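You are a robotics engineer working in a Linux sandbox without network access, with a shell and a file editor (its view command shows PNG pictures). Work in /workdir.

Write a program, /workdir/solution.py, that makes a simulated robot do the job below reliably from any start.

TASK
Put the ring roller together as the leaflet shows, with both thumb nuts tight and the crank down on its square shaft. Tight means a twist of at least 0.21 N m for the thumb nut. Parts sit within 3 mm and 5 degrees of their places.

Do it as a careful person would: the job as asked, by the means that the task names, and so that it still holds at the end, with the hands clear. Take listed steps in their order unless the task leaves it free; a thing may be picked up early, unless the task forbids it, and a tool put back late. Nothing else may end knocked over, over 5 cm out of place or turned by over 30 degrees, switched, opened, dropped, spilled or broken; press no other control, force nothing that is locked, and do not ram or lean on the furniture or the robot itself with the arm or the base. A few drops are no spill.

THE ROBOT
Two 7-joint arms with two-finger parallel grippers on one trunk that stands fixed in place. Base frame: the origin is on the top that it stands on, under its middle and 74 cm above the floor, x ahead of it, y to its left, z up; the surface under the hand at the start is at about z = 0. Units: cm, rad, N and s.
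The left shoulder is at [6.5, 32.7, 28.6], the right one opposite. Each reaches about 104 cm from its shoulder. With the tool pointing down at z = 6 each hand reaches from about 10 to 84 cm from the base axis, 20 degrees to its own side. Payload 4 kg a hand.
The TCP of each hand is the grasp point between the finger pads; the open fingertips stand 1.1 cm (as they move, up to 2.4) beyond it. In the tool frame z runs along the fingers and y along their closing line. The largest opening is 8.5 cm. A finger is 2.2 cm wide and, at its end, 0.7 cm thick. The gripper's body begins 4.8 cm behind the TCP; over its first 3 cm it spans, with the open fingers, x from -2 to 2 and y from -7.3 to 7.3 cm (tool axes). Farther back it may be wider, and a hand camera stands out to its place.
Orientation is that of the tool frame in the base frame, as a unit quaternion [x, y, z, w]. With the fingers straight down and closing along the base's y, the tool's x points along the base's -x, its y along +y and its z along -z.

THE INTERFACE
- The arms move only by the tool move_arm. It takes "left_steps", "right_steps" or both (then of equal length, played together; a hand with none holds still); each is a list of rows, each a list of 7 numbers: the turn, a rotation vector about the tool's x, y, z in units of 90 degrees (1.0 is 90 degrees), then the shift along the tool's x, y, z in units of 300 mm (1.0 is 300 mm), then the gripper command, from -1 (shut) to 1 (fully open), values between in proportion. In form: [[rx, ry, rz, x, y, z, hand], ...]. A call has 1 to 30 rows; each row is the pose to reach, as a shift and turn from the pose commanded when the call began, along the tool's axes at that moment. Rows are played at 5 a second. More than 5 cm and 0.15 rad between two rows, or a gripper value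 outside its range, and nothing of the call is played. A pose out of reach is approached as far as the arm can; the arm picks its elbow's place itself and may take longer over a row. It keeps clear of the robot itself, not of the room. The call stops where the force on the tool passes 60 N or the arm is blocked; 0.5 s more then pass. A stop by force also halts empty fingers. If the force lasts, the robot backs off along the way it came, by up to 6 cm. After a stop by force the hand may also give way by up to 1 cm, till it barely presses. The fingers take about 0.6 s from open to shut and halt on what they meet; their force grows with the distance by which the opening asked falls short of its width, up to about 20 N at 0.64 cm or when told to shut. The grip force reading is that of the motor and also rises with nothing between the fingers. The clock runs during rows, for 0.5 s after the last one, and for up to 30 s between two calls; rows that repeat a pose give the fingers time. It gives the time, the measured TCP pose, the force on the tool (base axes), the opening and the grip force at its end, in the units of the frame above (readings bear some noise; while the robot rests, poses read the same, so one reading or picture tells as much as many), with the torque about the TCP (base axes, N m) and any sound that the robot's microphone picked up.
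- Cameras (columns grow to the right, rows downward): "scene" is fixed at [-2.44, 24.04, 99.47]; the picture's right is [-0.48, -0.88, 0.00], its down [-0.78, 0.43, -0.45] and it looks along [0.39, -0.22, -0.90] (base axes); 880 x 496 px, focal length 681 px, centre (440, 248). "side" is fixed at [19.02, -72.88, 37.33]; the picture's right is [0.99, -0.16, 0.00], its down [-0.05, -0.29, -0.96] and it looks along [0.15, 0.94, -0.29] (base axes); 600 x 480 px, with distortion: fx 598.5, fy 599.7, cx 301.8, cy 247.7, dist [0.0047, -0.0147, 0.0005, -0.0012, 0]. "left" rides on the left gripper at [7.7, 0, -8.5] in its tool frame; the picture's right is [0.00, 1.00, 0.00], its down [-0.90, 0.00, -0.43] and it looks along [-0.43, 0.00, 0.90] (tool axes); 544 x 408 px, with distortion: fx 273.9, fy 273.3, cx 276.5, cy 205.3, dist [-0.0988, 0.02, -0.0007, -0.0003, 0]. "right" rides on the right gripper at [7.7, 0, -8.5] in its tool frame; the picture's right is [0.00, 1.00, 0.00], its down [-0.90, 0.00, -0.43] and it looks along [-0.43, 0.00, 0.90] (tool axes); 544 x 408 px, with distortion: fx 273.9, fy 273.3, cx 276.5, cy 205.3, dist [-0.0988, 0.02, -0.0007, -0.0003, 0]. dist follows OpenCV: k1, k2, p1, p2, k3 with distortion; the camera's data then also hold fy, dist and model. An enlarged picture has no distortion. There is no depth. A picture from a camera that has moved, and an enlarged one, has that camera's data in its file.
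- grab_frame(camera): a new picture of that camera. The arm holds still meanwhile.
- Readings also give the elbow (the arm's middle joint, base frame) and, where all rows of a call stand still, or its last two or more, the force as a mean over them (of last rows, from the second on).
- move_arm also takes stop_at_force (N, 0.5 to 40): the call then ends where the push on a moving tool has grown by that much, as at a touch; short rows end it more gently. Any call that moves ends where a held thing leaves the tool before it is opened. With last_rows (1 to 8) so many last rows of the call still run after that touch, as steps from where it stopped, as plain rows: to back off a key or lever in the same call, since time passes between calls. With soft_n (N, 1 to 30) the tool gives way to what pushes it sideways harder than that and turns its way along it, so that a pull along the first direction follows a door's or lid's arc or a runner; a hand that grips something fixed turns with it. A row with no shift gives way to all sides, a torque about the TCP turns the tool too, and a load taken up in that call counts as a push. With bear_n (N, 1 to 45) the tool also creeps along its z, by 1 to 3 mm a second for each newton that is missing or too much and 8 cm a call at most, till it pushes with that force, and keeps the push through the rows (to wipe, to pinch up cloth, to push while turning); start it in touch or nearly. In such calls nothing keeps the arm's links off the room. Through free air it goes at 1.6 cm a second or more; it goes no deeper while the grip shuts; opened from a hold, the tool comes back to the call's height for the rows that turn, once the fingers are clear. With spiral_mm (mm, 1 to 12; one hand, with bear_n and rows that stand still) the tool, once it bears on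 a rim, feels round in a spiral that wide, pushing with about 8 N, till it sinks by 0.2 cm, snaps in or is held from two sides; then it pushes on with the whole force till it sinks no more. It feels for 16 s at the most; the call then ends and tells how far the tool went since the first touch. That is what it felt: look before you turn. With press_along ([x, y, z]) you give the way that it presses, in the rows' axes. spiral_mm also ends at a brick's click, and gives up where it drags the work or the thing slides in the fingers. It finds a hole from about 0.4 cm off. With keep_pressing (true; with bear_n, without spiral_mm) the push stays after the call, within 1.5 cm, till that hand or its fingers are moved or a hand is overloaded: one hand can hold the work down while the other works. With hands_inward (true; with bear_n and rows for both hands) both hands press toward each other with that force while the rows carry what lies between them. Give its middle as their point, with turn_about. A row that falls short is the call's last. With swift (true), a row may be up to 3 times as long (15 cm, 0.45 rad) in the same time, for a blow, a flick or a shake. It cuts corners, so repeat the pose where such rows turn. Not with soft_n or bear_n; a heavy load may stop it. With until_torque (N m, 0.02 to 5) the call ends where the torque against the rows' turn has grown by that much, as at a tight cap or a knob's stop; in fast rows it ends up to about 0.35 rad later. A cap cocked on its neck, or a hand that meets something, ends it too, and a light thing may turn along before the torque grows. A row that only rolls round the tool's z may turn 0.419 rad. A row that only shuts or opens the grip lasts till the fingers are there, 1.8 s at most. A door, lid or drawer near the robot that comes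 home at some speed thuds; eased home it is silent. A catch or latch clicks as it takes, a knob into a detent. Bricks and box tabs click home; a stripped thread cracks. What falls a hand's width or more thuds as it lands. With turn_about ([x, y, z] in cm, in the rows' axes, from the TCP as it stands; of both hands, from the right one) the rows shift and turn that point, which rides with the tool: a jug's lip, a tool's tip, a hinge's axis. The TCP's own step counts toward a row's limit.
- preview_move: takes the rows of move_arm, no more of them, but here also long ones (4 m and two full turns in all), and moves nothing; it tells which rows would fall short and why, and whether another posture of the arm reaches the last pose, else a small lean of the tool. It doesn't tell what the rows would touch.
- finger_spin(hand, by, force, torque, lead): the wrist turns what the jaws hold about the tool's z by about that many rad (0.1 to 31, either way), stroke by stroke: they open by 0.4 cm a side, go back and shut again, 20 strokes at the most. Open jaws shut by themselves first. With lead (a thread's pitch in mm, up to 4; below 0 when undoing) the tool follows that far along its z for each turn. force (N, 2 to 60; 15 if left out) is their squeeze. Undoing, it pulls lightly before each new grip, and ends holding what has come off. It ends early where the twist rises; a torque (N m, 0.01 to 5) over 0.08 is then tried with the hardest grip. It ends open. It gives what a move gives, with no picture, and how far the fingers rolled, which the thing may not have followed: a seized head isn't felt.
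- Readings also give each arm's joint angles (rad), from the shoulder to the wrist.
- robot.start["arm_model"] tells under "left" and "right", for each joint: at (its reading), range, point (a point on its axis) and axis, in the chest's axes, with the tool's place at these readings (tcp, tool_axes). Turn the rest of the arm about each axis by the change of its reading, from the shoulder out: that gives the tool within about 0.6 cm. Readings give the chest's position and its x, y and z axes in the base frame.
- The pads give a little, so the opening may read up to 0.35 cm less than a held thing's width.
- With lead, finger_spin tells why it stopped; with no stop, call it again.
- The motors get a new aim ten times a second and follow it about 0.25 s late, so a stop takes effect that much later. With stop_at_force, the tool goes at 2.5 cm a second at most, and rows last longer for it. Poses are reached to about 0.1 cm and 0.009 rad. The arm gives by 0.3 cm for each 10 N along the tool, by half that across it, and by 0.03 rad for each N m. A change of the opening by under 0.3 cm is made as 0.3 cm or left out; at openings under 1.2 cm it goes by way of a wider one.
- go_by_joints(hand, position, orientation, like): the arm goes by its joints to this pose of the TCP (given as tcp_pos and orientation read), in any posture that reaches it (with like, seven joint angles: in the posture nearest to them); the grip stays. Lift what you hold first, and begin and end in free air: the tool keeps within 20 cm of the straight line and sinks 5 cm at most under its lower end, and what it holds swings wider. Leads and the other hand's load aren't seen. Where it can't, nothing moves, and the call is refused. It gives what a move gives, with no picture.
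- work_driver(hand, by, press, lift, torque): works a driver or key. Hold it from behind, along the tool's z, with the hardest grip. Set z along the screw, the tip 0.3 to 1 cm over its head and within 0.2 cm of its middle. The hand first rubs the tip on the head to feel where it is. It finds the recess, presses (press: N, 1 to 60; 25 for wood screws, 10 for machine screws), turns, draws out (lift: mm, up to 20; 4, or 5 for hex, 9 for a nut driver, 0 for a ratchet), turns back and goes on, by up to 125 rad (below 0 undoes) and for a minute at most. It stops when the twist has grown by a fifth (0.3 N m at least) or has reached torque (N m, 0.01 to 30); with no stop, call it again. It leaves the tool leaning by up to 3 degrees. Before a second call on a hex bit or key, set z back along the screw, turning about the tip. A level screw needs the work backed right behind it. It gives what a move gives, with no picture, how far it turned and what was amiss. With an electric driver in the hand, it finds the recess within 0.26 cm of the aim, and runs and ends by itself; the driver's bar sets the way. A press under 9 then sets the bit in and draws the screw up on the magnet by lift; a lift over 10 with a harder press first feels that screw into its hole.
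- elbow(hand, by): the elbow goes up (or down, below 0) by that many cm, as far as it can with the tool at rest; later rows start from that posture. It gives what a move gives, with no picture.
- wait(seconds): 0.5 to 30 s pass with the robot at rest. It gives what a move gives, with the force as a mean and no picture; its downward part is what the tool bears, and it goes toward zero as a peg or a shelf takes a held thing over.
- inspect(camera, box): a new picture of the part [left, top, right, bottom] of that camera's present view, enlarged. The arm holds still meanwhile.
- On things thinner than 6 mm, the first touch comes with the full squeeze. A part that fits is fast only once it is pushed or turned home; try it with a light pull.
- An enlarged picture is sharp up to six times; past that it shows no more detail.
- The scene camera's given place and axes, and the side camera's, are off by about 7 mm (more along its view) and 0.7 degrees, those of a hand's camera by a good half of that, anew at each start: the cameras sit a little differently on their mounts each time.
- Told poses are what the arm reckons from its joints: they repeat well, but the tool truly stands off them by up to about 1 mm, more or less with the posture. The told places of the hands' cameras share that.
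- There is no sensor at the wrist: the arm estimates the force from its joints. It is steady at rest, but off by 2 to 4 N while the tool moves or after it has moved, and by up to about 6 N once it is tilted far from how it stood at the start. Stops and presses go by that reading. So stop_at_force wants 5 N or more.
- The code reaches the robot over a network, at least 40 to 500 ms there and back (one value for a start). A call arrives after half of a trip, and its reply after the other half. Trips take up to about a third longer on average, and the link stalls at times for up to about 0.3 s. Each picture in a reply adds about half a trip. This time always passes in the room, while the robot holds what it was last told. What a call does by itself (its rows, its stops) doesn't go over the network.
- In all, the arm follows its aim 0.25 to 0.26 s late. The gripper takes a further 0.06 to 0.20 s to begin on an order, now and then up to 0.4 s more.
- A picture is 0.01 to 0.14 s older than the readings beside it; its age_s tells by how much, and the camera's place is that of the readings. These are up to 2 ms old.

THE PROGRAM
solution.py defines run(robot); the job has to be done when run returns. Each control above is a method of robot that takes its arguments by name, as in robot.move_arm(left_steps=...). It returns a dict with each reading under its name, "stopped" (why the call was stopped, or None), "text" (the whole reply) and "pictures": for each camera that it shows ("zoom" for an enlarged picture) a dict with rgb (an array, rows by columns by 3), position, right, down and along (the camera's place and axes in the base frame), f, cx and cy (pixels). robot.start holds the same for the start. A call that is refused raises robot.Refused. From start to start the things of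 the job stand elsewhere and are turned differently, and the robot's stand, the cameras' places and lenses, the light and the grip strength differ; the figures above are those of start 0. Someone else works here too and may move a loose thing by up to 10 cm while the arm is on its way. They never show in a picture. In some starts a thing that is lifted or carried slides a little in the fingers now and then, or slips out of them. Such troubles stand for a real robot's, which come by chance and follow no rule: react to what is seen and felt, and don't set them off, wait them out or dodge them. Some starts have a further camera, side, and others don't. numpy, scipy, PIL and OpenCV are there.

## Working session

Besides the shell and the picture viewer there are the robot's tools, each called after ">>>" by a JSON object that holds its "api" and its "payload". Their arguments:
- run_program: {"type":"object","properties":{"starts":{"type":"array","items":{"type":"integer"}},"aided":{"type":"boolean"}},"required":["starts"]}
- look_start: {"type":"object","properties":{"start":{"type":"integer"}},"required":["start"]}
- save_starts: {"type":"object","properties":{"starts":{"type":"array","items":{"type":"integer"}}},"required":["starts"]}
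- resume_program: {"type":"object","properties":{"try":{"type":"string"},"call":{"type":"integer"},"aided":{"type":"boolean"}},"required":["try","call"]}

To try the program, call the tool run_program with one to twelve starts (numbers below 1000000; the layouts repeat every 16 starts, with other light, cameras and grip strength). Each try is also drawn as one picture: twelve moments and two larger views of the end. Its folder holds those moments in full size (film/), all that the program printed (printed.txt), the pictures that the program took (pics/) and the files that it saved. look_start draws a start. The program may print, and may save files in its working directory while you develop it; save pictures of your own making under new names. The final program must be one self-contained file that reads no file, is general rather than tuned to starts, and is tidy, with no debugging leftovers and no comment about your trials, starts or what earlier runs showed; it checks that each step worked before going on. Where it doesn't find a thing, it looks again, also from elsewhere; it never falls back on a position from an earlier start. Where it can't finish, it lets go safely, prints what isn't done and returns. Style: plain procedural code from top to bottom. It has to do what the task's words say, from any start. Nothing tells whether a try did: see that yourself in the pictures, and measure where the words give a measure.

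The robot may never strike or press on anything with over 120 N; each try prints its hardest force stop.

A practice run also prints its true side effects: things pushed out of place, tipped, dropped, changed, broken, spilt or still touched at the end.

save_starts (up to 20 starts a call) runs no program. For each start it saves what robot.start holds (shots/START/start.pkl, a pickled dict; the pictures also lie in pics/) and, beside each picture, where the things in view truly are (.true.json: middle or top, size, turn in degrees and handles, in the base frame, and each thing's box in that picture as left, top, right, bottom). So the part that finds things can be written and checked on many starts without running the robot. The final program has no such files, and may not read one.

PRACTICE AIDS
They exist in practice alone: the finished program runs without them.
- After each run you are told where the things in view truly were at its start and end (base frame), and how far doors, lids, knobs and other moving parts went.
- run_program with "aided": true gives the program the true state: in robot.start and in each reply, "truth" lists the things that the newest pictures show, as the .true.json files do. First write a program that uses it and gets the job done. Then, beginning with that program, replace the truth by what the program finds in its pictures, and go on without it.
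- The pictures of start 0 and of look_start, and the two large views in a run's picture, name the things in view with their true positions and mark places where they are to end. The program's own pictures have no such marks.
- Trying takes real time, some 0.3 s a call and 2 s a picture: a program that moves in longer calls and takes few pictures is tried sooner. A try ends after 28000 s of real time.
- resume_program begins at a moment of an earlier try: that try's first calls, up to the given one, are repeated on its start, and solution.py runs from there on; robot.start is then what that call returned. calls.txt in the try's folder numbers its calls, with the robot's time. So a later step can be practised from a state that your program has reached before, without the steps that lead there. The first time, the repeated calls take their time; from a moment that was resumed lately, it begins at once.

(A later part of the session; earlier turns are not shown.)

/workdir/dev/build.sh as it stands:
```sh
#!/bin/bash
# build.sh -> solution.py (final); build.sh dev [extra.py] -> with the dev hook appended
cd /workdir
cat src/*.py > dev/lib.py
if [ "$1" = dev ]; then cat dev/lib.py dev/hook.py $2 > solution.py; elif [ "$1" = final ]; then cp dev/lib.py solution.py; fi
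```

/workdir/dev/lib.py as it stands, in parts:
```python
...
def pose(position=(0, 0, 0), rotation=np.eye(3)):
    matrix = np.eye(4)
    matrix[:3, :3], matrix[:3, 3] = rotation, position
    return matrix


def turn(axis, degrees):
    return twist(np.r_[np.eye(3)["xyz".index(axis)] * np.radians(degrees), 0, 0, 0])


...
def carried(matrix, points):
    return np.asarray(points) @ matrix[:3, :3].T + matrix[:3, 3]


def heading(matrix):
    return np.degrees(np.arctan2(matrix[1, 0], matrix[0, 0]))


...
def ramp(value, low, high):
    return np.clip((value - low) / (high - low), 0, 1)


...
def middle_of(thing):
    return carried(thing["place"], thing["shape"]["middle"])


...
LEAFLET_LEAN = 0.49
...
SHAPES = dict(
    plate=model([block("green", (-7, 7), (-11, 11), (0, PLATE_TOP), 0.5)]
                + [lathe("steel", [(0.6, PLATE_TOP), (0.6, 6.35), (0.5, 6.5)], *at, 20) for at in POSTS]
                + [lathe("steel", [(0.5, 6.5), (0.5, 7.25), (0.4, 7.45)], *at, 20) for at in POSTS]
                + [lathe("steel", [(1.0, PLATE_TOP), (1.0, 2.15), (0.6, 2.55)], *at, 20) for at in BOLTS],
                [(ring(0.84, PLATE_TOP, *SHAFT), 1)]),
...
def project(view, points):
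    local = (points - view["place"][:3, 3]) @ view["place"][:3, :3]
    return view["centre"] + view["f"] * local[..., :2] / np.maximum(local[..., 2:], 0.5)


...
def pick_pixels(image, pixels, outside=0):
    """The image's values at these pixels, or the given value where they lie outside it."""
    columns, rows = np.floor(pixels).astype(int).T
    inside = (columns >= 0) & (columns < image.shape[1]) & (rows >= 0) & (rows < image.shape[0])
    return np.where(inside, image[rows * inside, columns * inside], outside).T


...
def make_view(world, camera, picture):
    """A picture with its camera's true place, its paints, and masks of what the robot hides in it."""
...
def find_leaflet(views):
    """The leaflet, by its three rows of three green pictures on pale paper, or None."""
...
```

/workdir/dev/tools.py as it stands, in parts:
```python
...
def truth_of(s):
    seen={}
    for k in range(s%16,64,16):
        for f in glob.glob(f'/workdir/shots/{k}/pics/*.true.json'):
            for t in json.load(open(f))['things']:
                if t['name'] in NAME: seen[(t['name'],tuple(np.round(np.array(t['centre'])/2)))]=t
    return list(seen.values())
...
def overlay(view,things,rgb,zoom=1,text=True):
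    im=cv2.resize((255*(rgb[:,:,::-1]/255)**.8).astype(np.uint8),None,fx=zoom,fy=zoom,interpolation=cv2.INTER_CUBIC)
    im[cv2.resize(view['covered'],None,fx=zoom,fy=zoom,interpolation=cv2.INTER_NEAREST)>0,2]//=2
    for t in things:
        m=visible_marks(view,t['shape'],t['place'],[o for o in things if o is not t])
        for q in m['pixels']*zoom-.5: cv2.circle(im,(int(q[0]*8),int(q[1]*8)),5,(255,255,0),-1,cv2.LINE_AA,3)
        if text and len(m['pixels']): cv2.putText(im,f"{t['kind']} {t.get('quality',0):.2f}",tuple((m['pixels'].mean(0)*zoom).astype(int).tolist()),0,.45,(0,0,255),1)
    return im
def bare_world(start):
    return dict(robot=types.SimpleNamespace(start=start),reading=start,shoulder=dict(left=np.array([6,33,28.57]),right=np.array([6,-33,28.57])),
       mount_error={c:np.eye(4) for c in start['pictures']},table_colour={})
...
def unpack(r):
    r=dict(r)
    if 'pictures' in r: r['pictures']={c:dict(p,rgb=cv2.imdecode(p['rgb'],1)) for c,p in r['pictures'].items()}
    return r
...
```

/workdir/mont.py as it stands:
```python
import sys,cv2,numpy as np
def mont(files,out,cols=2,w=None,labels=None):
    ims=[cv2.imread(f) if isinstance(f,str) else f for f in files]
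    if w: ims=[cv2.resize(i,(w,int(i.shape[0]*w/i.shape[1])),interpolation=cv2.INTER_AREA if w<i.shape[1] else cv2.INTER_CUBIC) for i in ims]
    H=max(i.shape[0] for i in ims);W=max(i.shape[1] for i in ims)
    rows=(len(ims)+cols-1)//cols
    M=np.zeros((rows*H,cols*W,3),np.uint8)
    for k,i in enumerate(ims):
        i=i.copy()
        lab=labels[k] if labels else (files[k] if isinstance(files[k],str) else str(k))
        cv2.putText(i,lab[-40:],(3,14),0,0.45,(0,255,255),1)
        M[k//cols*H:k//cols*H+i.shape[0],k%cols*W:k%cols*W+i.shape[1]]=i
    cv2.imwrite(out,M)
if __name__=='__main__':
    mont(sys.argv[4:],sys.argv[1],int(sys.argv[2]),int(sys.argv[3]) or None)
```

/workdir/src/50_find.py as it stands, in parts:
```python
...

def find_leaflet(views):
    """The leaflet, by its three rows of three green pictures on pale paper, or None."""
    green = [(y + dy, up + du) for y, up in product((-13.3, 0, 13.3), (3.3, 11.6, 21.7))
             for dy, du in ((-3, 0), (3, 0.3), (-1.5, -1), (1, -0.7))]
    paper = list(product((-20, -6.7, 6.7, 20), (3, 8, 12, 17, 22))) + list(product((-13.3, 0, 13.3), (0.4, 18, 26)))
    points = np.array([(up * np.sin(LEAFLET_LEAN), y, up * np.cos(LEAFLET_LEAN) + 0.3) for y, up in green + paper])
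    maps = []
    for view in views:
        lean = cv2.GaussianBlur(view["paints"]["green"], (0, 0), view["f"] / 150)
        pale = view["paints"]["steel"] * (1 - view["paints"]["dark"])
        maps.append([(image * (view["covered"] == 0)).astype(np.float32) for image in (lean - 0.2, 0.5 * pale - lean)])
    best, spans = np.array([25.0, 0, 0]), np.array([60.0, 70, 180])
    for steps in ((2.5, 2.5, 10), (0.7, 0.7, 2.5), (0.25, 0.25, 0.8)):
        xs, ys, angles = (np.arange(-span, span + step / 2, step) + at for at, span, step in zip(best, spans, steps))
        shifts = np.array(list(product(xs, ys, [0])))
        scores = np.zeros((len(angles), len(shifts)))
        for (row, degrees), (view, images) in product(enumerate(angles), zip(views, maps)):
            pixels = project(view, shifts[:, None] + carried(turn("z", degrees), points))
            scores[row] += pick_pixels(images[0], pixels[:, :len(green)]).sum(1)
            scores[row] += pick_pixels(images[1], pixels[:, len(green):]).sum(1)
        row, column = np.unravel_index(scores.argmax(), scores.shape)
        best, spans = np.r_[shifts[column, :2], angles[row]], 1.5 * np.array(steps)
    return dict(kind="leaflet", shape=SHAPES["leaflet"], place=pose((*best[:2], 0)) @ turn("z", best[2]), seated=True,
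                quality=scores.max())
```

```bash
cd /workdir && dev/build.sh lib && cat > dev/t_leaf.py <<'E'
"""t_leaf.py: find_leaflet on all saved start pictures and the first scene views of runs"""
from tools import *
import os,re
def cases():
    for d in sorted(os.listdir('/workdir/shots'),key=int):
        st=pickle.load(open(f'/workdir/shots/{d}/start.pkl','rb'));w=bare_world(st)
        yield 's'+d,int(d),make_view(w,'scene',st['pictures']['scene']),st['pictures']['scene']['rgb']
    for d in sorted(os.listdir('/workdir/runs')):
        try:
            f=open(f'/workdir/runs/{d}/rec.pkl','rb');n,k,st=pickle.load(f)
            if st['clock']!=0: continue
            st=unpack(st);w=bare_world(st)
            for _ in range(20):
                n,k,r=pickle.load(f)
                if 'left_tcp_pos' in r: w['reading']=r
                if n=='inspect': break
            if n!='inspect' or k['camera']!='scene': continue
            p=unpack(r)['pictures']['zoom']
            yield d,int(d.split('start')[1]),make_view(w,'scene',p),p['rgb']
        except (FileNotFoundError,EOFError): pass
if __name__=='__main__':
  bad=[];n=0;T=0;errs=[]
  for name,s,v,rgb in cases():
    t0=time.time();lf=find_leaflet([v]);T+=time.time()-t0;n+=1
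    tr=[t for t in truth_of(s) if t['name']=='leaflet']
    m=middle_of(lf);h=heading(lf['place'])
    e=(norm(m[:2]-tr[0]['centre'][:2]),(h-tr[0]['yaw']-90+180)%360-180) if tr else None
    if e: errs.append((e[0],abs(e[1]),lf['quality']))
    if e is None or e[0]>3 or abs(e[1])>6:
        print(name,'L%d'%(s%16),'eye',v['place'][:3,3],m,'h%.0f q%.1f'%(h,lf['quality']),e and np.array(e));
        if e: bad.append((name,overlay(v,[lf],rgb)))
  print(n,'cpu %.1f'%(T/n),np.percentile(errs,[0,5,50,95],axis=0))
  if bad: mont([b for _,b in bad[:6]],'/workdir/v/a.png',2,700,[a for a,_ in bad[:6]])
E
cd dev && timeout 570 python t_leaf.py
```

```text
s1 L1 eye [ -1.2    7.47 103.86] [61.65  9.61 13.3 ] h-1 q15.1 [12.96 -0.55]
s3 L3 eye [-21.39   6.63 140.36] [ 59.1  -12.48  13.3 ] h-13 q11.1 [ 3.94 -6.05]
s8 L8 eye [ 16.83  -7.5  111.03] [74.48  4.58 13.3 ] h-147 q11.4 [  14.73 -138.25]
s13 L13 eye [ -6.65   8.51 106.11] [ 58.04 -21.15  13.3 ] h-2 q13.7 [12.85  1.65]
s14 L14 eye [ 73.44 -11.89 137.32] [-13.52 -27.58  13.3 ] h-176 q13.5 None
s15 L15 eye [ -3.96  12.82 106.5 ] [66.   15.72 13.3 ] h-179 q16.4 [  4.73 177.05]
s22 L6 eye [  3.07  -3.53 106.29] [63.3   2.13 13.3 ] h-174 q15.9 [   2.42 -175.95]
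s30 L14 eye [ 68.52 -31.19 103.02] [-13.98 -27.96  13.3 ] h-176 q11.7 None
s34 L2 eye [  4.53  -1.78 109.38] [57.33 -6.29 13.3 ] h-140 q9.2 [   6.62 -144.75]
s37 L5 eye [  1.11   3.66 110.54] [67.55 10.21 13.3 ] h-106 q7.9 [   8.04 -111.65]
s40 L8 eye [ 43.71  25.71 109.74] [58.62  0.95 13.3 ] h171 q13.4 [   1.58 -179.95]
s46 L14 eye [ 75.48  -7.86 135.03] [-13.74 -29.93  13.3 ] h-178 q14.6 None
s47 L15 eye [ -4.95   3.23 106.32] [59.77 29.48 13.3 ] h4 q14.9 [13.37  0.35]
s52 L4 eye [-14.03  -9.04 136.63] [70.64  4.97 13.3 ] h-167 q11.3 [   8.78 -165.25]
s203 L11 eye [-17.63   3.83 135.53] [69.91 30.7  13.3 ] h-171 q13.6 [   5.93 -174.35]
s206 L14 eye [ 69.39 -41.29 102.86] [-13.15 -30.04  13.3 ] h-179 q14.5 None
s210 L2 eye [ -5.41  -3.59 106.59] [62.07  9.75 13.3 ] h4 q13.3 [11.65 -0.55]
s214 L6 eye [  0.33   7.01 105.79] [62.55 14.61 13.3 ] h-1 q15.8 [12.32 -2.55]
s222 L14 eye [ 64.73 -49.66 140.14] [-15.76 -29.4   13.3 ] h-7 q11.2 None
s223 L15 eye [ 46.78   6.31 110.27] [54.37 15.5  13.3 ] h-176 q12.5 [  6.97 179.55]
s225 L1 eye [ 10.84  -1.2  113.25] [67.89 14.25 13.3 ] h114 q12.2 [ 18.27 113.55]
s232 L8 eye [ 13.89  19.41 110.64] [62.8  12.77 13.3 ] h-13 q17.4 [12.05 -4.05]
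s238 L14 eye [  9.91 -32.25 142.98] [-12.9  -28.43  13.3 ] h-179 q13.4 None
s243 L3 eye [-12.63  12.07 142.34] [ 59.33 -17.98  13.3 ] h-19 q9.2 [  2.08 -11.95]
s246 L6 eye [  6.99   5.8  107.26] [65.25  0.17 13.3 ] h-180 q17.8 [  4.89 178.15]
s252 L12 eye [  5.82  21.15 101.41] [54.33 -7.96 13.3 ] h-4 q12.5 [13.51  1.05]
s254 L14 eye [ 59.34 -28.69 106.58] [-15.43 -28.35  13.3 ] h-176 q11.0 None
s259 L3 eye [ -2.33  -2.21 110.15] [62.22 -1.77 13.3 ] h-7 q14.7 [14.55 -0.25]
008_start14 L14 eye [ 73.44 -11.89 137.32] [-13.79 -27.18  13.3 ] h-178 q12.4 None
014_start78 L14 eye [ 69.23 -29.39 103.6 ] [-12.64 -27.05  13.3 ] h-177 q11.3 None
022_start101 L5 eye [ 36.    17.11 147.46] [55.6   7.02 13.3 ] h172 q12.8 [  5.2  165.85]
022_start103 L7 eye [-12.28  13.07 104.75] [62.14 -2.42 13.3 ] h12 q22.2 [ 3.71 -0.15]
022_start110 L14 eye [ 52.03 -12.75 105.94] [-16.49 -15.36  13.3 ] h-178 q11.3 None
145 cpu 0.4 [[  0.04   0.05   7.9 ]
 [  0.38   0.25  11.26]
 [  1.31   1.25  18.26]
 [ 12.48 165.43  24.2 ]]
```

```bash
cd /workdir/dev && cat > t_leaf2.py <<'E'
from tools import *
from t_leaf import cases
import os
if not os.path.exists('leafcases.pkl'):
    pickle.dump([(n,s,{k:v[k] for k in ('place','f','centre','size','covered')},rgb) for n,s,v,rgb in cases()],open('leafcases.pkl','wb'))
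C=pickle.load(open('leafcases.pkl','rb'))
ims=[];lab=[]
for n,s,v,rgb in C:
    if n in sys.argv[1:]:
        im=rgb[:,:,::-1].copy();im[v['covered']>0,2]//=2;ims.append(im);lab.append(n)
mont(ims,'/workdir/v/a.png',3,600,lab)
E
python t_leaf2.py s1 s8 s15 s22 s40 s223 s232 s222 022_start110 s203 s259 s225; cat leaf2.py | head -30
```

```text
from dims import *
import json,glob
from m0 import proj
ims=[]
for s,cam in [(0,'side'),(0,'scene'),(10,'side'),(10,'scene')]:
    p=pickle.load(open(f'/workdir/shots/{s}/start.pkl','rb'))['pictures'][cam]
    t=[t for f in glob.glob(f'/workdir/shots/{s}/pics/*.true.json') for t in json.load(open(f))['things'] if t['name']=='leaflet'][0]
    T=pose((*t['centre'][:2],0))@turn('z',t['yaw']+90)
    yy,ss=np.meshgrid(np.arange(24,-24,-1/15),np.arange(33,-3,-1/15))
    X=np.c_[-9.65+ss.ravel()*np.sin(.49),yy.ravel(),.3+ss.ravel()*np.cos(.49)]
    uv=proj(p,carried(T,X)).reshape(*yy.shape,2).astype(np.float32)
    im=cv2.remap(p['rgb'][:,:,::-1].copy(),uv,None,cv2.INTER_CUBIC)
    for y in range(-20,21,5): cv2.line(im,((24-y)*15,0),((24-y)*15,540),(255,0,255),1);cv2.putText(im,str(y),((24-y)*15,535),0,.5,(0,255,255))
    for y in range(0,31,5): cv2.line(im,(0,(33-y)*15),(720,(33-y)*15),(255,0,255),1);cv2.putText(im,str(y),(0,(33-y)*15),0,.5,(0,255,255))
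    ims.append(im)
mont(ims,'/workdir/v/a.png',2,None,['']*6)
```

View /workdir/v/a.png

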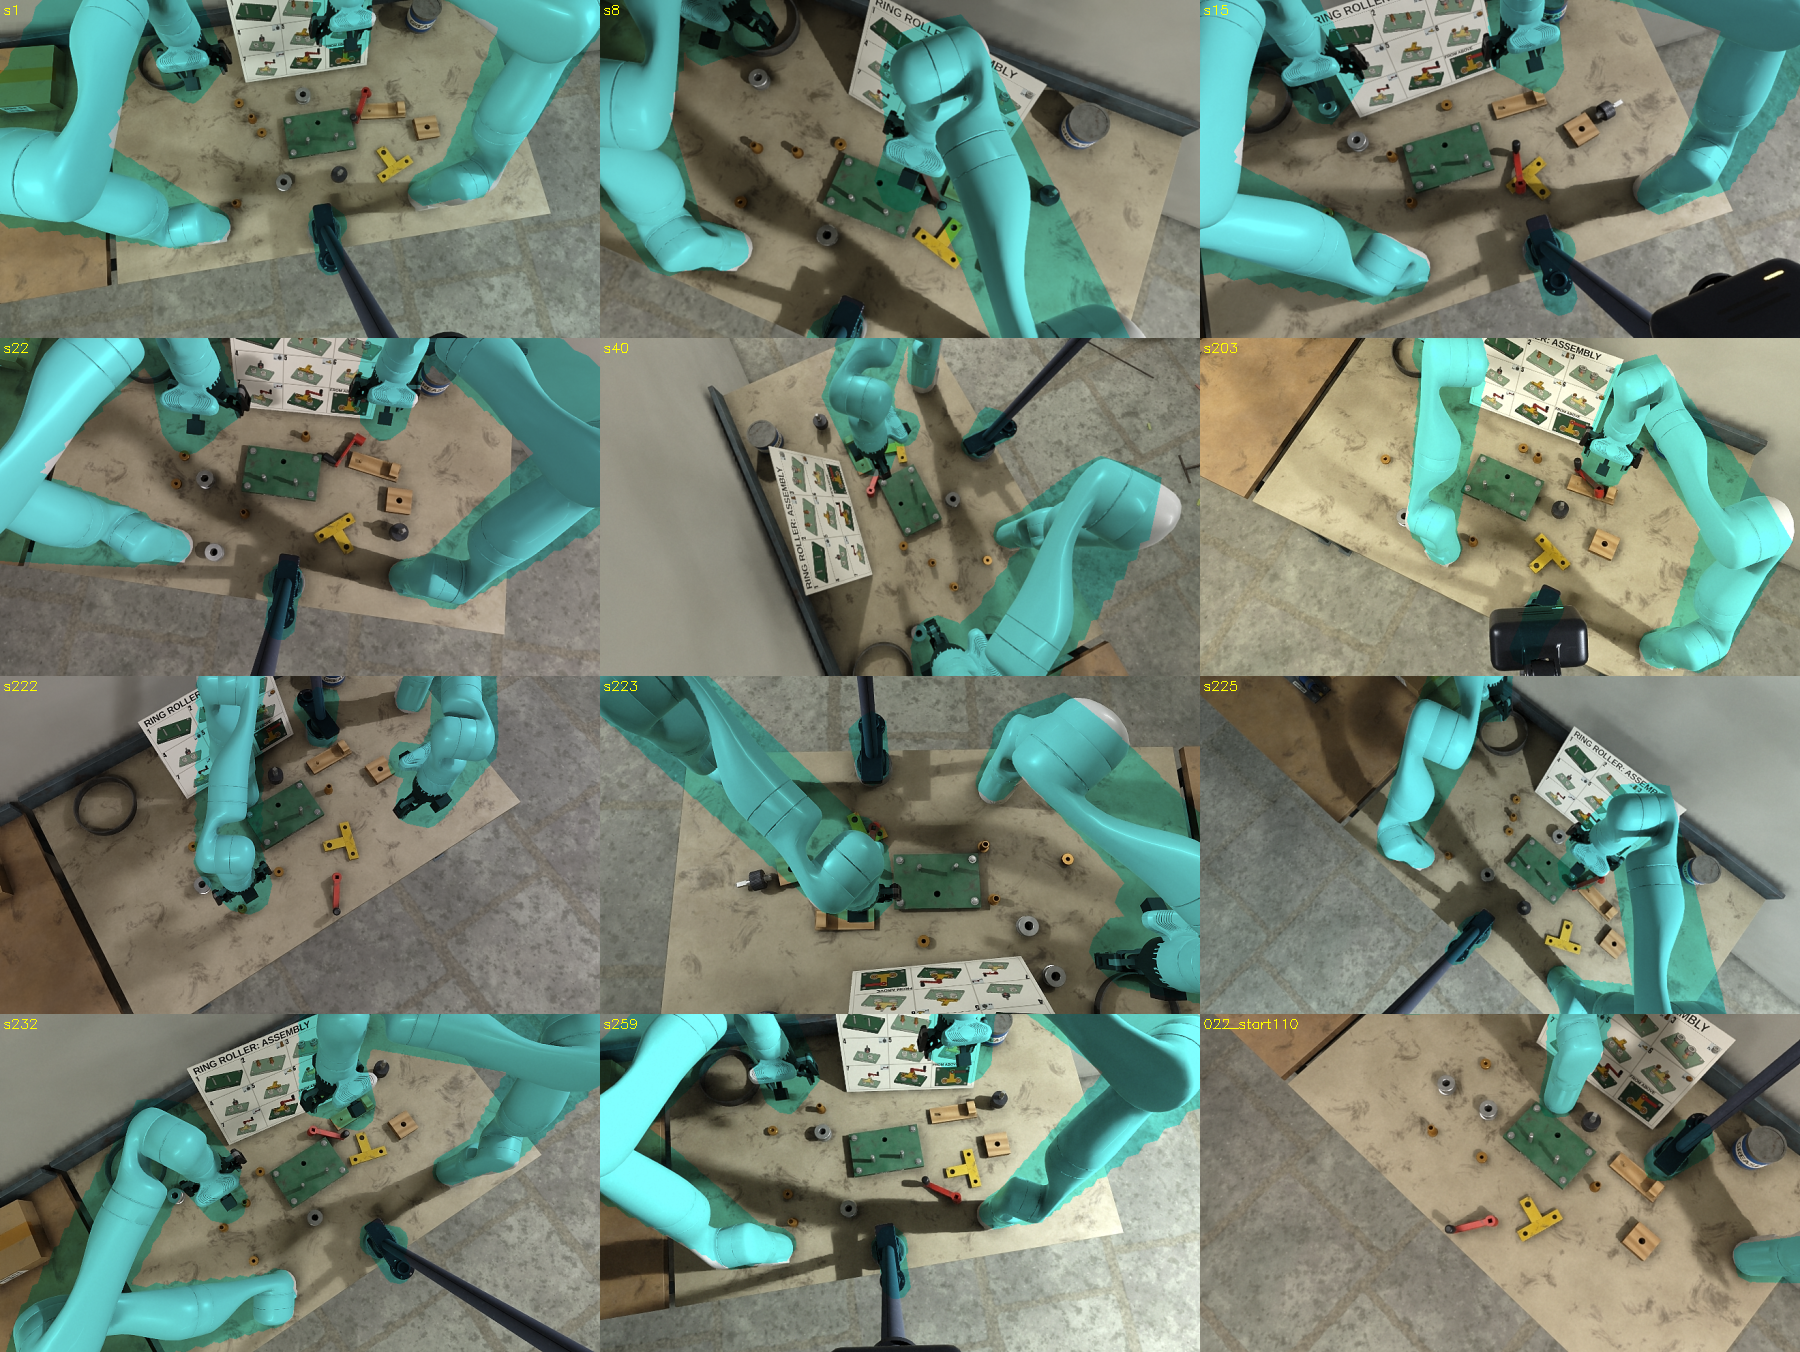

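```bash
cd /workdir/dev && cat > t_leaf3.py <<'E'
from tools import *
from t_leaf import cases
yy,ss=np.meshgrid(np.arange(27,-27,-1/12),np.arange(36,-6,-1/12))
X=np.c_[ss.ravel()*np.sin(.49),yy.ravel(),.3+ss.ravel()*np.cos(.49)]
acc={k:[] for k in('rgb','green','steel','dark','bronze')};W=[]
for name,s,v,rgb in cases():
    tr=[t for t in truth_of(s) if t['name']=='leaflet']
    if not tr or name[0]=='s' and int(name[1:])>15: continue
    lf=find_leaflet([v]);t=tr[0]
    if norm(middle_of(lf)[:2]-t['centre'][:2])>3 or abs((heading(lf['place'])-t['yaw']-90+180)%360-180)>5: continue
    uv=project(v,carried(lf['place'],X)).reshape(*yy.shape,2).astype(np.float32)-.5
    ok=cv2.remap(np.float32(v['covered']==0),uv,None,cv2.INTER_NEAREST)
    W.append(ok)
    acc['rgb'].append(cv2.remap(rgb.astype(np.float32),uv,None,1)*ok[...,None])
    for k in list(acc)[1:]: acc[k].append(cv2.remap(v['paints'][k].astype(np.float32),uv,None,1)*ok)
W=np.sum(W,0)+1e-6;ims=[]
for k in ('rgb','green','steel','dark'):
    m=np.sum(acc[k],0);im=(m/W[...,None])[:,:,::-1] if k=='rgb' else np.dstack([255*m/W]*3)
    im=np.ascontiguousarray(im).astype(np.uint8)
    for y in range(-25,26,5): cv2.line(im,((27-y)*12,0),((27-y)*12,504),(255,0,255),1);cv2.putText(im,str(y),((27-y)*12,500),0,.45,(0,255,255))
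    for y in range(-5,36,5): cv2.line(im,(0,(36-y)*12),(648,(36-y)*12),(255,0,255),1);cv2.putText(im,str(y),(0,(36-y)*12),0,.45,(0,255,255))
    ims.append(im)
mont(ims,'/workdir/v/a.png',2,None,['rgb','green','steel','dark']);print(len(acc['rgb']))
E
python t_leaf3.py
```

```text
48
```

View /workdir/v/a.png

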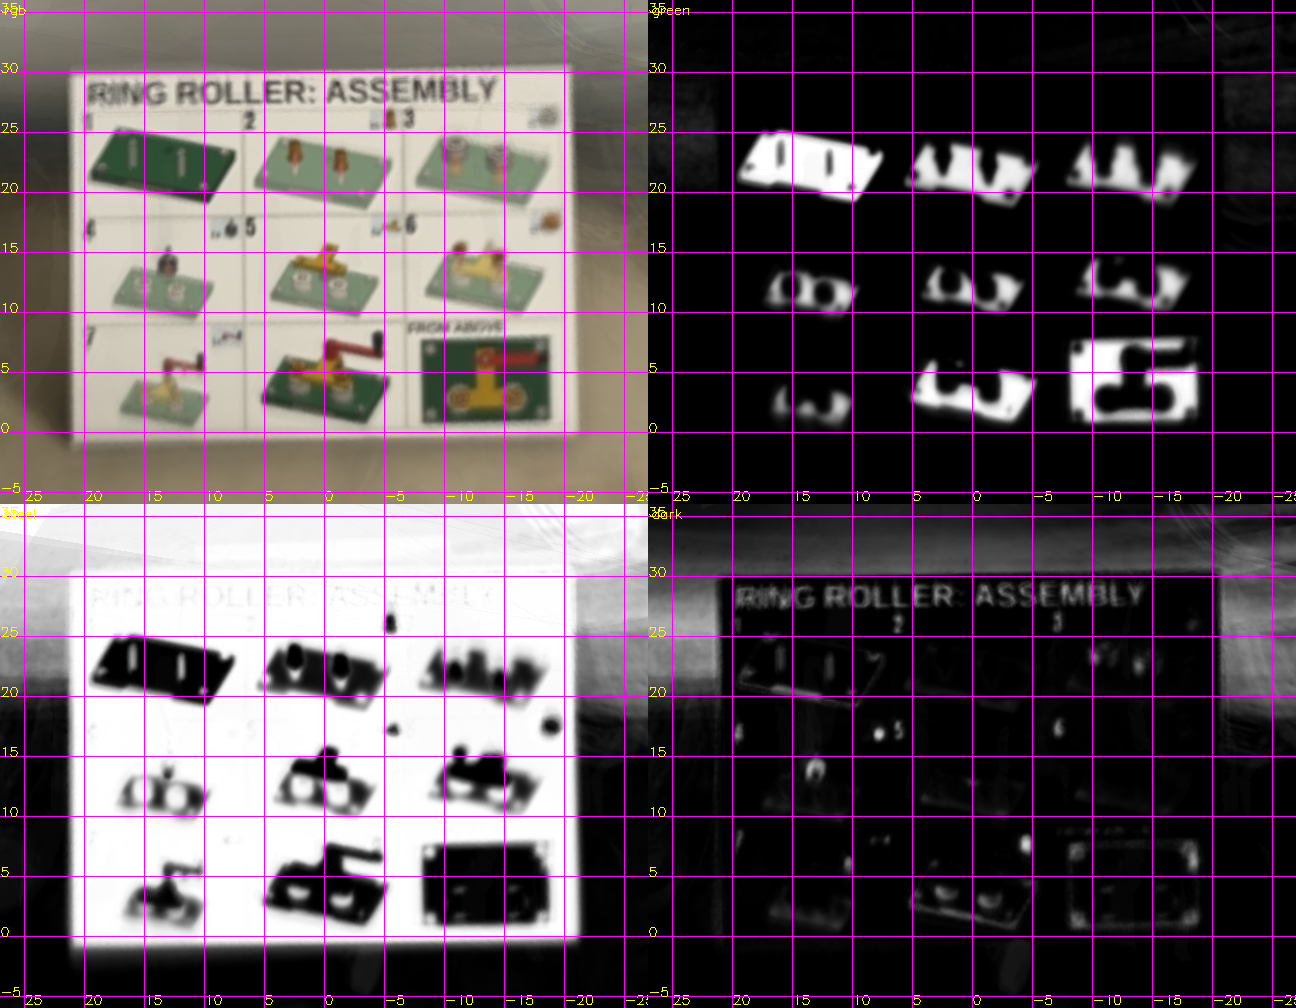

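```bash
cd /workdir/dev && cat > t_leaf4.py <<'E'
from tools import *
from t_leaf import cases
import os
if not os.path.exists('leafcases2.pkl'):
    pickle.dump([(n,s,dict({k:v[k] for k in ('place','f','centre','size','covered')},paints={k:v['paints'][k].astype(np.float16) for k in ('green','steel','dark')}),rgb) for n,s,v,rgb in cases()],open('leafcases2.pkl','wb'))
C=pickle.load(open('leafcases2.pkl','rb'))
TR={s:[t for t in truth_of(s) if t['name']=='leaflet'] for s in range(16)};TR[14]=[dict(centre=[-13.5,-28,0],yaw=92)]
def find(views,K=6,A=((1,-.1,-.3),(-.3,.35,-.6),(-.2,-.5,.1)),blur=150):
    green = [(y + dy, up + du) for y, up in product((-13.3, 0, 13.3), (3.3, 11.6, 21.7))
             for dy, du in ((-3, 0), (3, 0.3), (-1.5, -1), (1, -0.7))]
    paper = list(product((-20, -6.7, 6.7, 20), (3, 8, 12, 17, 22))) + list(product((-13.3, 0, 13.3), (0.4, 18, 26)))
    table = list(product((-23, 23), (0, 4, 8, 12))) + list(product(range(-18, 19, 6), [-2.5]))
    groups = [np.array([(up * np.sin(LEAFLET_LEAN), y, up * np.cos(LEAFLET_LEAN) + 0.3) for y, up in spots]) for spots in (green,paper,table)]
    tests = []
    for view in views:
        g = view["paints"]["green"].astype(np.float32); pale = view["paints"]["steel"].astype(np.float32) * (1 - view["paints"]["dark"])
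        shares = cv2.GaussianBlur(np.dstack([g,pale,1-g-view["paints"]["steel"]]).astype(np.float32), (0, 0), view["f"] / blur)
        tests += [(view, points, (shares @ np.float32(worth)) * (view["covered"] == 0)) for points, worth in zip(groups, A)]
    def ranked(middle, spans, steps):
        xs, ys, angles = (np.arange(-span, span + step / 2, step) + at for at, span, step in zip(middle, spans, steps))
        shifts = np.array(list(product(xs, ys, [0]))); found=[]
        for degrees in angles:
            ahead = shifts[((25, 0, 0) - shifts) @ turn("z", degrees)[:3, 0] < 0]
            if len(ahead):
                scores = sum(pick_pixels(image, project(view, ahead[:, None] + carried(turn("z", degrees), points))).sum(1) for view, points, image in tests)
                found += [(scores[k], (*ahead[k, :2], degrees)) for k in np.argsort(scores)[-3:]]
        return sorted(found, reverse=True)
    out=[]
    for score, best in ranked((25, 0, 0), (60, 70, 180), (2.5, 2.5, 10))[:K]:
        score, best = ranked(best, (3.5,3.5,15), (0.7, 0.7, 2.5))[0]
        out.append(ranked(best, (1,1,3.2), (0.25, 0.25, 0.8))[0])
    score,best=max(out)
    return dict(kind="leaflet", shape=SHAPES["leaflet"], place=pose((*best[:2], 0)) @ turn("z", best[2]), seated=True, quality=score)
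def test(f,show=False):
    bad=[];errs=[];t0=time.time()
    for n,s,v,rgb in C:
        lf=f([v]);t=TR[s%16][0];m=middle_of(lf);h=heading(lf['place'])
        e=(norm(m[:2]-t['centre'][:2]),abs((h-t['yaw']-90+180)%360-180));errs.append((*e,lf['quality']))
        if e[0]>4 or e[1]>8: bad.append('%s:%.0f/%.0f/q%.0f'%(n,*e,lf['quality']))
    print(len(bad),bad,'cpu %.2f'%((time.time()-t0)/len(C)),np.percentile(errs,[5,50,90],axis=0).round(1).tolist(),flush=True)
if __name__=='__main__':
    test(lambda v:find(v,K=1))
    test(lambda v:find(v,K=6))
    test(lambda v:find(v,K=6,A=((1,-.2,-.5),(-.3,.3,-1),(-.2,-.8,.2))))
E
timeout 575 python t_leaf4.py
```

```text
12 ['s4:13/2/q14', 's8:18/59/q8', 's14:43/146/q14', 's30:33/128/q9', 's40:24/20/q14', 's222:37/155/q12', 's223:25/2/q14', 's232:12/4/q18', 's248:25/8/q13', 's254:32/126/q9', '014_start78:34/127/q11', '022_start110:26/126/q7'] cpu 0.20 [[0.4, 0.0, 9.6], [1.3, 0.9, 18.3], [3.1, 3.4, 23.8]]
8 ['s8:18/59/q8', 's14:43/146/q14', 's40:24/20/q14', 's222:37/155/q12', 's223:25/2/q14', 's248:26/9/q14', 's258:13/2/q12', '014_start78:34/127/q11'] cpu 0.27 [[0.4, 0.0, 10.1], [1.3, 0.8, 18.3], [2.5, 3.0, 23.9]]
14 ['s3:4/5/q7', 's8:17/72/q7', 's14:43/146/q13', 's30:25/110/q7', 's40:24/20/q12', 's222:37/157/q9', 's223:26/9/q12', 's238:83/117/q2', 's248:26/9/q12', 's254:24/106/q7', 's258:13/2/q11', '008_start14:31/123/q7', '014_start78:34/126/q7', '022_start110:25/121/q6'] cpu 0.26 [[0.3, 0.0, 7.3], [1.3, 0.9, 16.4], [3.4, 3.6, 21.1]]
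```

```bash
cd /workdir/dev && cat > t_leaf5.py <<'E'
from t_leaf4 import *
ims=[];lab=[]
for n,s,v,rgb in C:
    if n in sys.argv[1:]:
        lf=find([v]);t=TR[s%16][0];T=pose((*t['centre'][:2],0))@turn('z',t['yaw']+90)@pose((-9.65,0,0))
        im=rgb[:,:,::-1].copy();p={k:x.astype(np.float32) for k,x in v['paints'].items()}
        im2=np.uint8(255*np.dstack([p['steel']*(1-p['dark']),np.maximum(p['green'],p['steel']*(1-p['dark'])*.5),v['covered']*.5]))
        for P,c in((lf['place'],(0,0,255)),(T,(0,255,255))):
            q=project(v,carried(P,[(up*np.sin(.49),y,up*np.cos(.49)) for y,up in((-21,0),(21,0),(21,30),(-21,30))]))
            for i in (im,im2): cv2.polylines(i,[q.astype(np.int32)],True,c,2)
        ims+=[im,im2];lab+=[n,n]
mont(ims,'/workdir/v/a.png',4,480,lab)
E
python t_leaf5.py s8 s14 s40 s222 s223 s248 s258 014_start78
```

```text
(no output)
```

View /workdir/v/a.png

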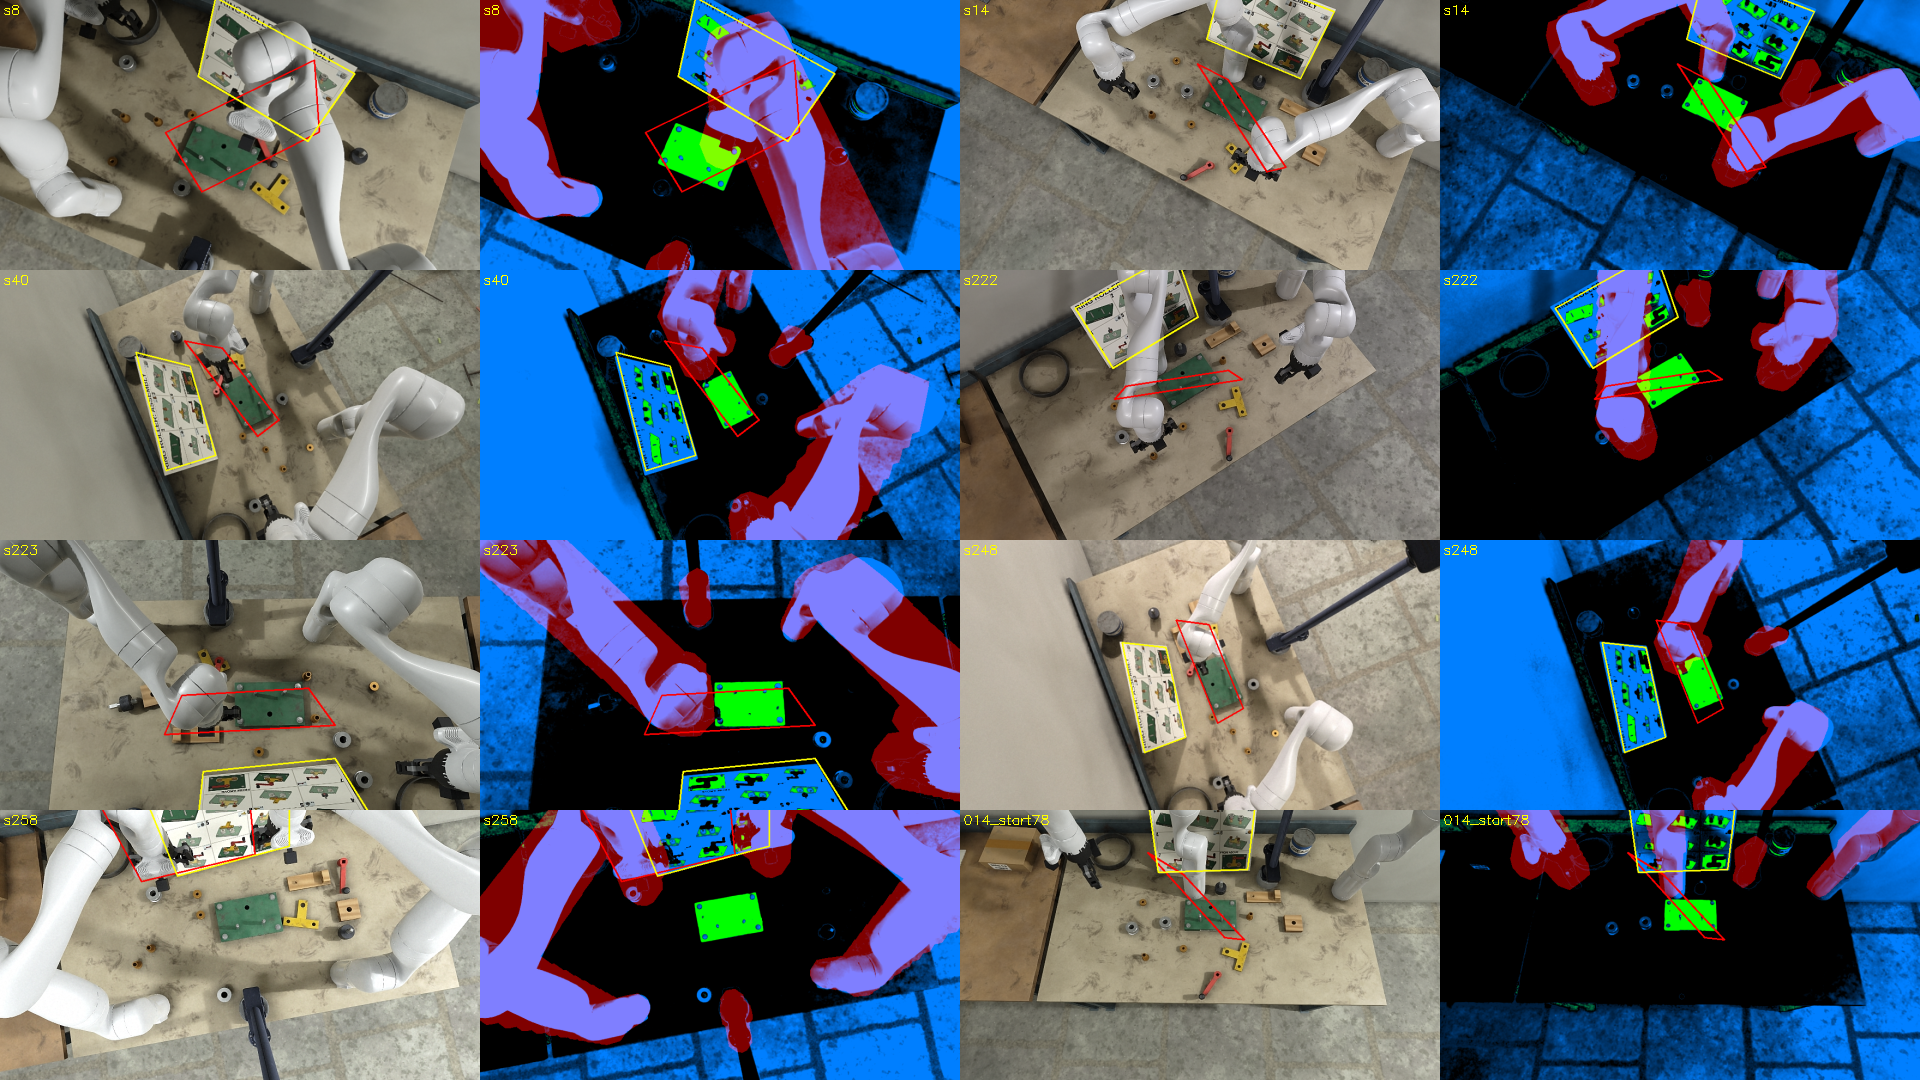

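```bash
cd /workdir/dev && python - <<'E'
s=open('t_leaf4.py').read()
s=s.replace("blur=150):","blur=150,wide=0):")
s=s.replace("""        shares = cv2""","""        if wide: g = g * ramp(cv2.GaussianBlur(g, (0, 0), view["f"] / wide), 0.55, 0.3)
        shares = cv2""")
s=s.replace("1-g-view[\"paints\"][\"steel\"]","1-np.maximum(g,view[\"paints\"][\"steel\"])")
s=s[:s.index("if __name__")]+"""if __name__=='__main__':
    test(lambda v:find(v,K=1,A=((1,-.1,-.3),(-1,.35,-.4),(-.5,-.5,.1))))
    test(lambda v:find(v,K=6,A=((1,-.1,-.3),(-1,.35,-.4),(-.5,-.5,.1))))
    test(lambda v:find(v,K=1,wide=25,A=((1,-.1,-.3),(-1,.35,-.4),(-.5,-.5,.1))))
    test(lambda v:find(v,K=6,wide=25,A=((1,-.1,-.3),(-1,.35,-.4),(-.5,-.5,.1))))
    test(lambda v:find(v,K=6,wide=25,A=((1,-.2,-.2),(-1,.4,-.3),(-.5,-.7,.1))))
    test(lambda v:find(v,K=6,wide=25))
"""
open('t_leaf4.py','w').write(s)
E
timeout 575 python t_leaf4.py
```

```text
7 ['s1:13/3/q14', 's3:4/7/q8', 's4:13/2/q14', 's8:19/57/q6', 's223:24/10/q7', 's232:12/3/q17', '022_start110:13/0/q9'] cpu 0.25 [[0.3, 0.0, 8.7], [1.2, 1.0, 17.3], [2.4, 2.7, 22.4]]
3 ['s3:4/5/q9', 's8:19/57/q6', 's258:13/1/q11'] cpu 0.32 [[0.3, 0.1, 9.6], [1.2, 1.0, 17.5], [2.3, 2.8, 22.5]]
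6 ['s1:13/2/q13', 's3:4/7/q8', 's4:13/0/q12', 's8:6/18/q5', 's232:12/3/q16', '022_start110:13/0/q9'] cpu 0.27 [[0.3, 0.0, 9.5], [1.2, 0.9, 17.1], [2.3, 2.5, 22.0]]
2 ['s3:4/5/q9', 's258:13/1/q10'] cpu 0.34 [[0.3, 0.1, 9.6], [1.3, 0.9, 17.2], [2.3, 2.5, 22.0]]
2 ['s3:4/6/q9', 's258:13/1/q10'] cpu 0.35 [[0.4, 0.0, 10.0], [1.2, 0.9, 18.0], [2.3, 2.1, 23.1]]
2 ['s8:6/18/q5', 's258:13/1/q10'] cpu 0.35 [[0.3, 0.0, 9.6], [1.3, 0.8, 17.3], [2.3, 2.2, 22.3]]
```

```bash
cd /workdir && python - <<'E'
s=open('src/50_find.py').read()
i=s.index('def find_leaflet(views):')
new='''def leaflet_tests(view):
    """For the leaflet's green pictures, its bare paper and the table round it: points, and a map of their match."""
    pictures = [(y + dy, up + du) for y, up in product((-13.3, 0, 13.3), (3.3, 11.6, 21.7))
                for dy, du in ((-3, 0), (3, 0.3), (-1.5, -1), (1, -0.7))]
    paper = list(product((-20, -6.7, 6.7, 20), (3, 8, 12, 17, 22))) + list(product((-13.3, 0, 13.3), (0.4, 18, 26)))
    table = list(product((-23, 23), (0, 4, 8, 12))) + list(product(range(-18, 19, 6), [-2.5]))
    green, steel, dark = (view["paints"][paint] for paint in ("green", "steel", "dark"))
    patchy = green * ramp(cv2.GaussianBlur(green, (0, 0), view["f"] / 25), 0.55, 0.3)
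    shares = np.dstack([patchy, steel * (1 - dark), 1 - np.maximum(patchy, steel)])
    shares = cv2.GaussianBlur(shares, (0, 0), view["f"] / 150) * (view["covered"] == 0)[..., None]
    return [(view, np.array([(up * np.sin(LEAFLET_LEAN), y, up * np.cos(LEAFLET_LEAN) + 0.3) for y, up in spots]),
             shares @ worth)
            for spots, worth in ((pictures, (1, -0.2, -0.2)), (paper, (-1, 0.4, -0.3)), (table, (-0.5, -0.7, 0.1)))]


def find_leaflet(views):
    """The leaflet, by its three rows of three green pictures on pale paper; it stands facing the bench."""
    tests = [test for view in views for test in leaflet_tests(view)]

    def ranked(middle, spans, steps):
        xs, ys, angles = (np.arange(-span, span + step / 2, step) + at for at, span, step in zip(middle, spans, steps))
        shifts, found = np.array(list(product(xs, ys, [0]))), []
        for degrees in angles:
            facing = turn("z", degrees)
            scores = -99.0 * (((25, 0, 0) - shifts) @ facing[:3, 0] > 0)
            for view, points, match in tests:
                scores += pick_pixels(match, project(view, shifts[:, None] + carried(facing, points))).sum(1)
            found += [(scores[k], (*shifts[k, :2], degrees)) for k in np.argsort(scores)[-3:]]
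        return sorted(found, reverse=True)

    rough = ranked((25, 0, 0), (60, 70, 175), (2.5, 2.5, 10))[:12]
    _, best = max(ranked(start, (3.5, 3.5, 12.5), (0.7, 0.7, 2.5))[0] for _, start in rough)
    score, best = ranked(best, (1, 1, 3.2), (0.25, 0.25, 0.8))[0]
    return dict(kind="leaflet", shape=SHAPES["leaflet"], place=pose((*best[:2], 0)) @ turn("z", best[2]), seated=True,
                quality=score)


'''
open('src/50_find.py','w').write(s[:i]+new)
E
dev/build.sh lib && cd dev && cat > t_leaf6.py <<'E'
from t_leaf4 import *
for n,s,v,rgb in C: v['paints']={k:x.astype(np.float32) for k,x in v['paints'].items()}
test(find_leaflet)
E
timeout 570 python t_leaf6.py
```

```text
2 ['s3:4/7/q9', 's258:13/0/q10'] cpu 0.66 [[0.4, 0.0, 10.1], [1.2, 0.8, 17.8], [2.3, 2.3, 23.1]]
```

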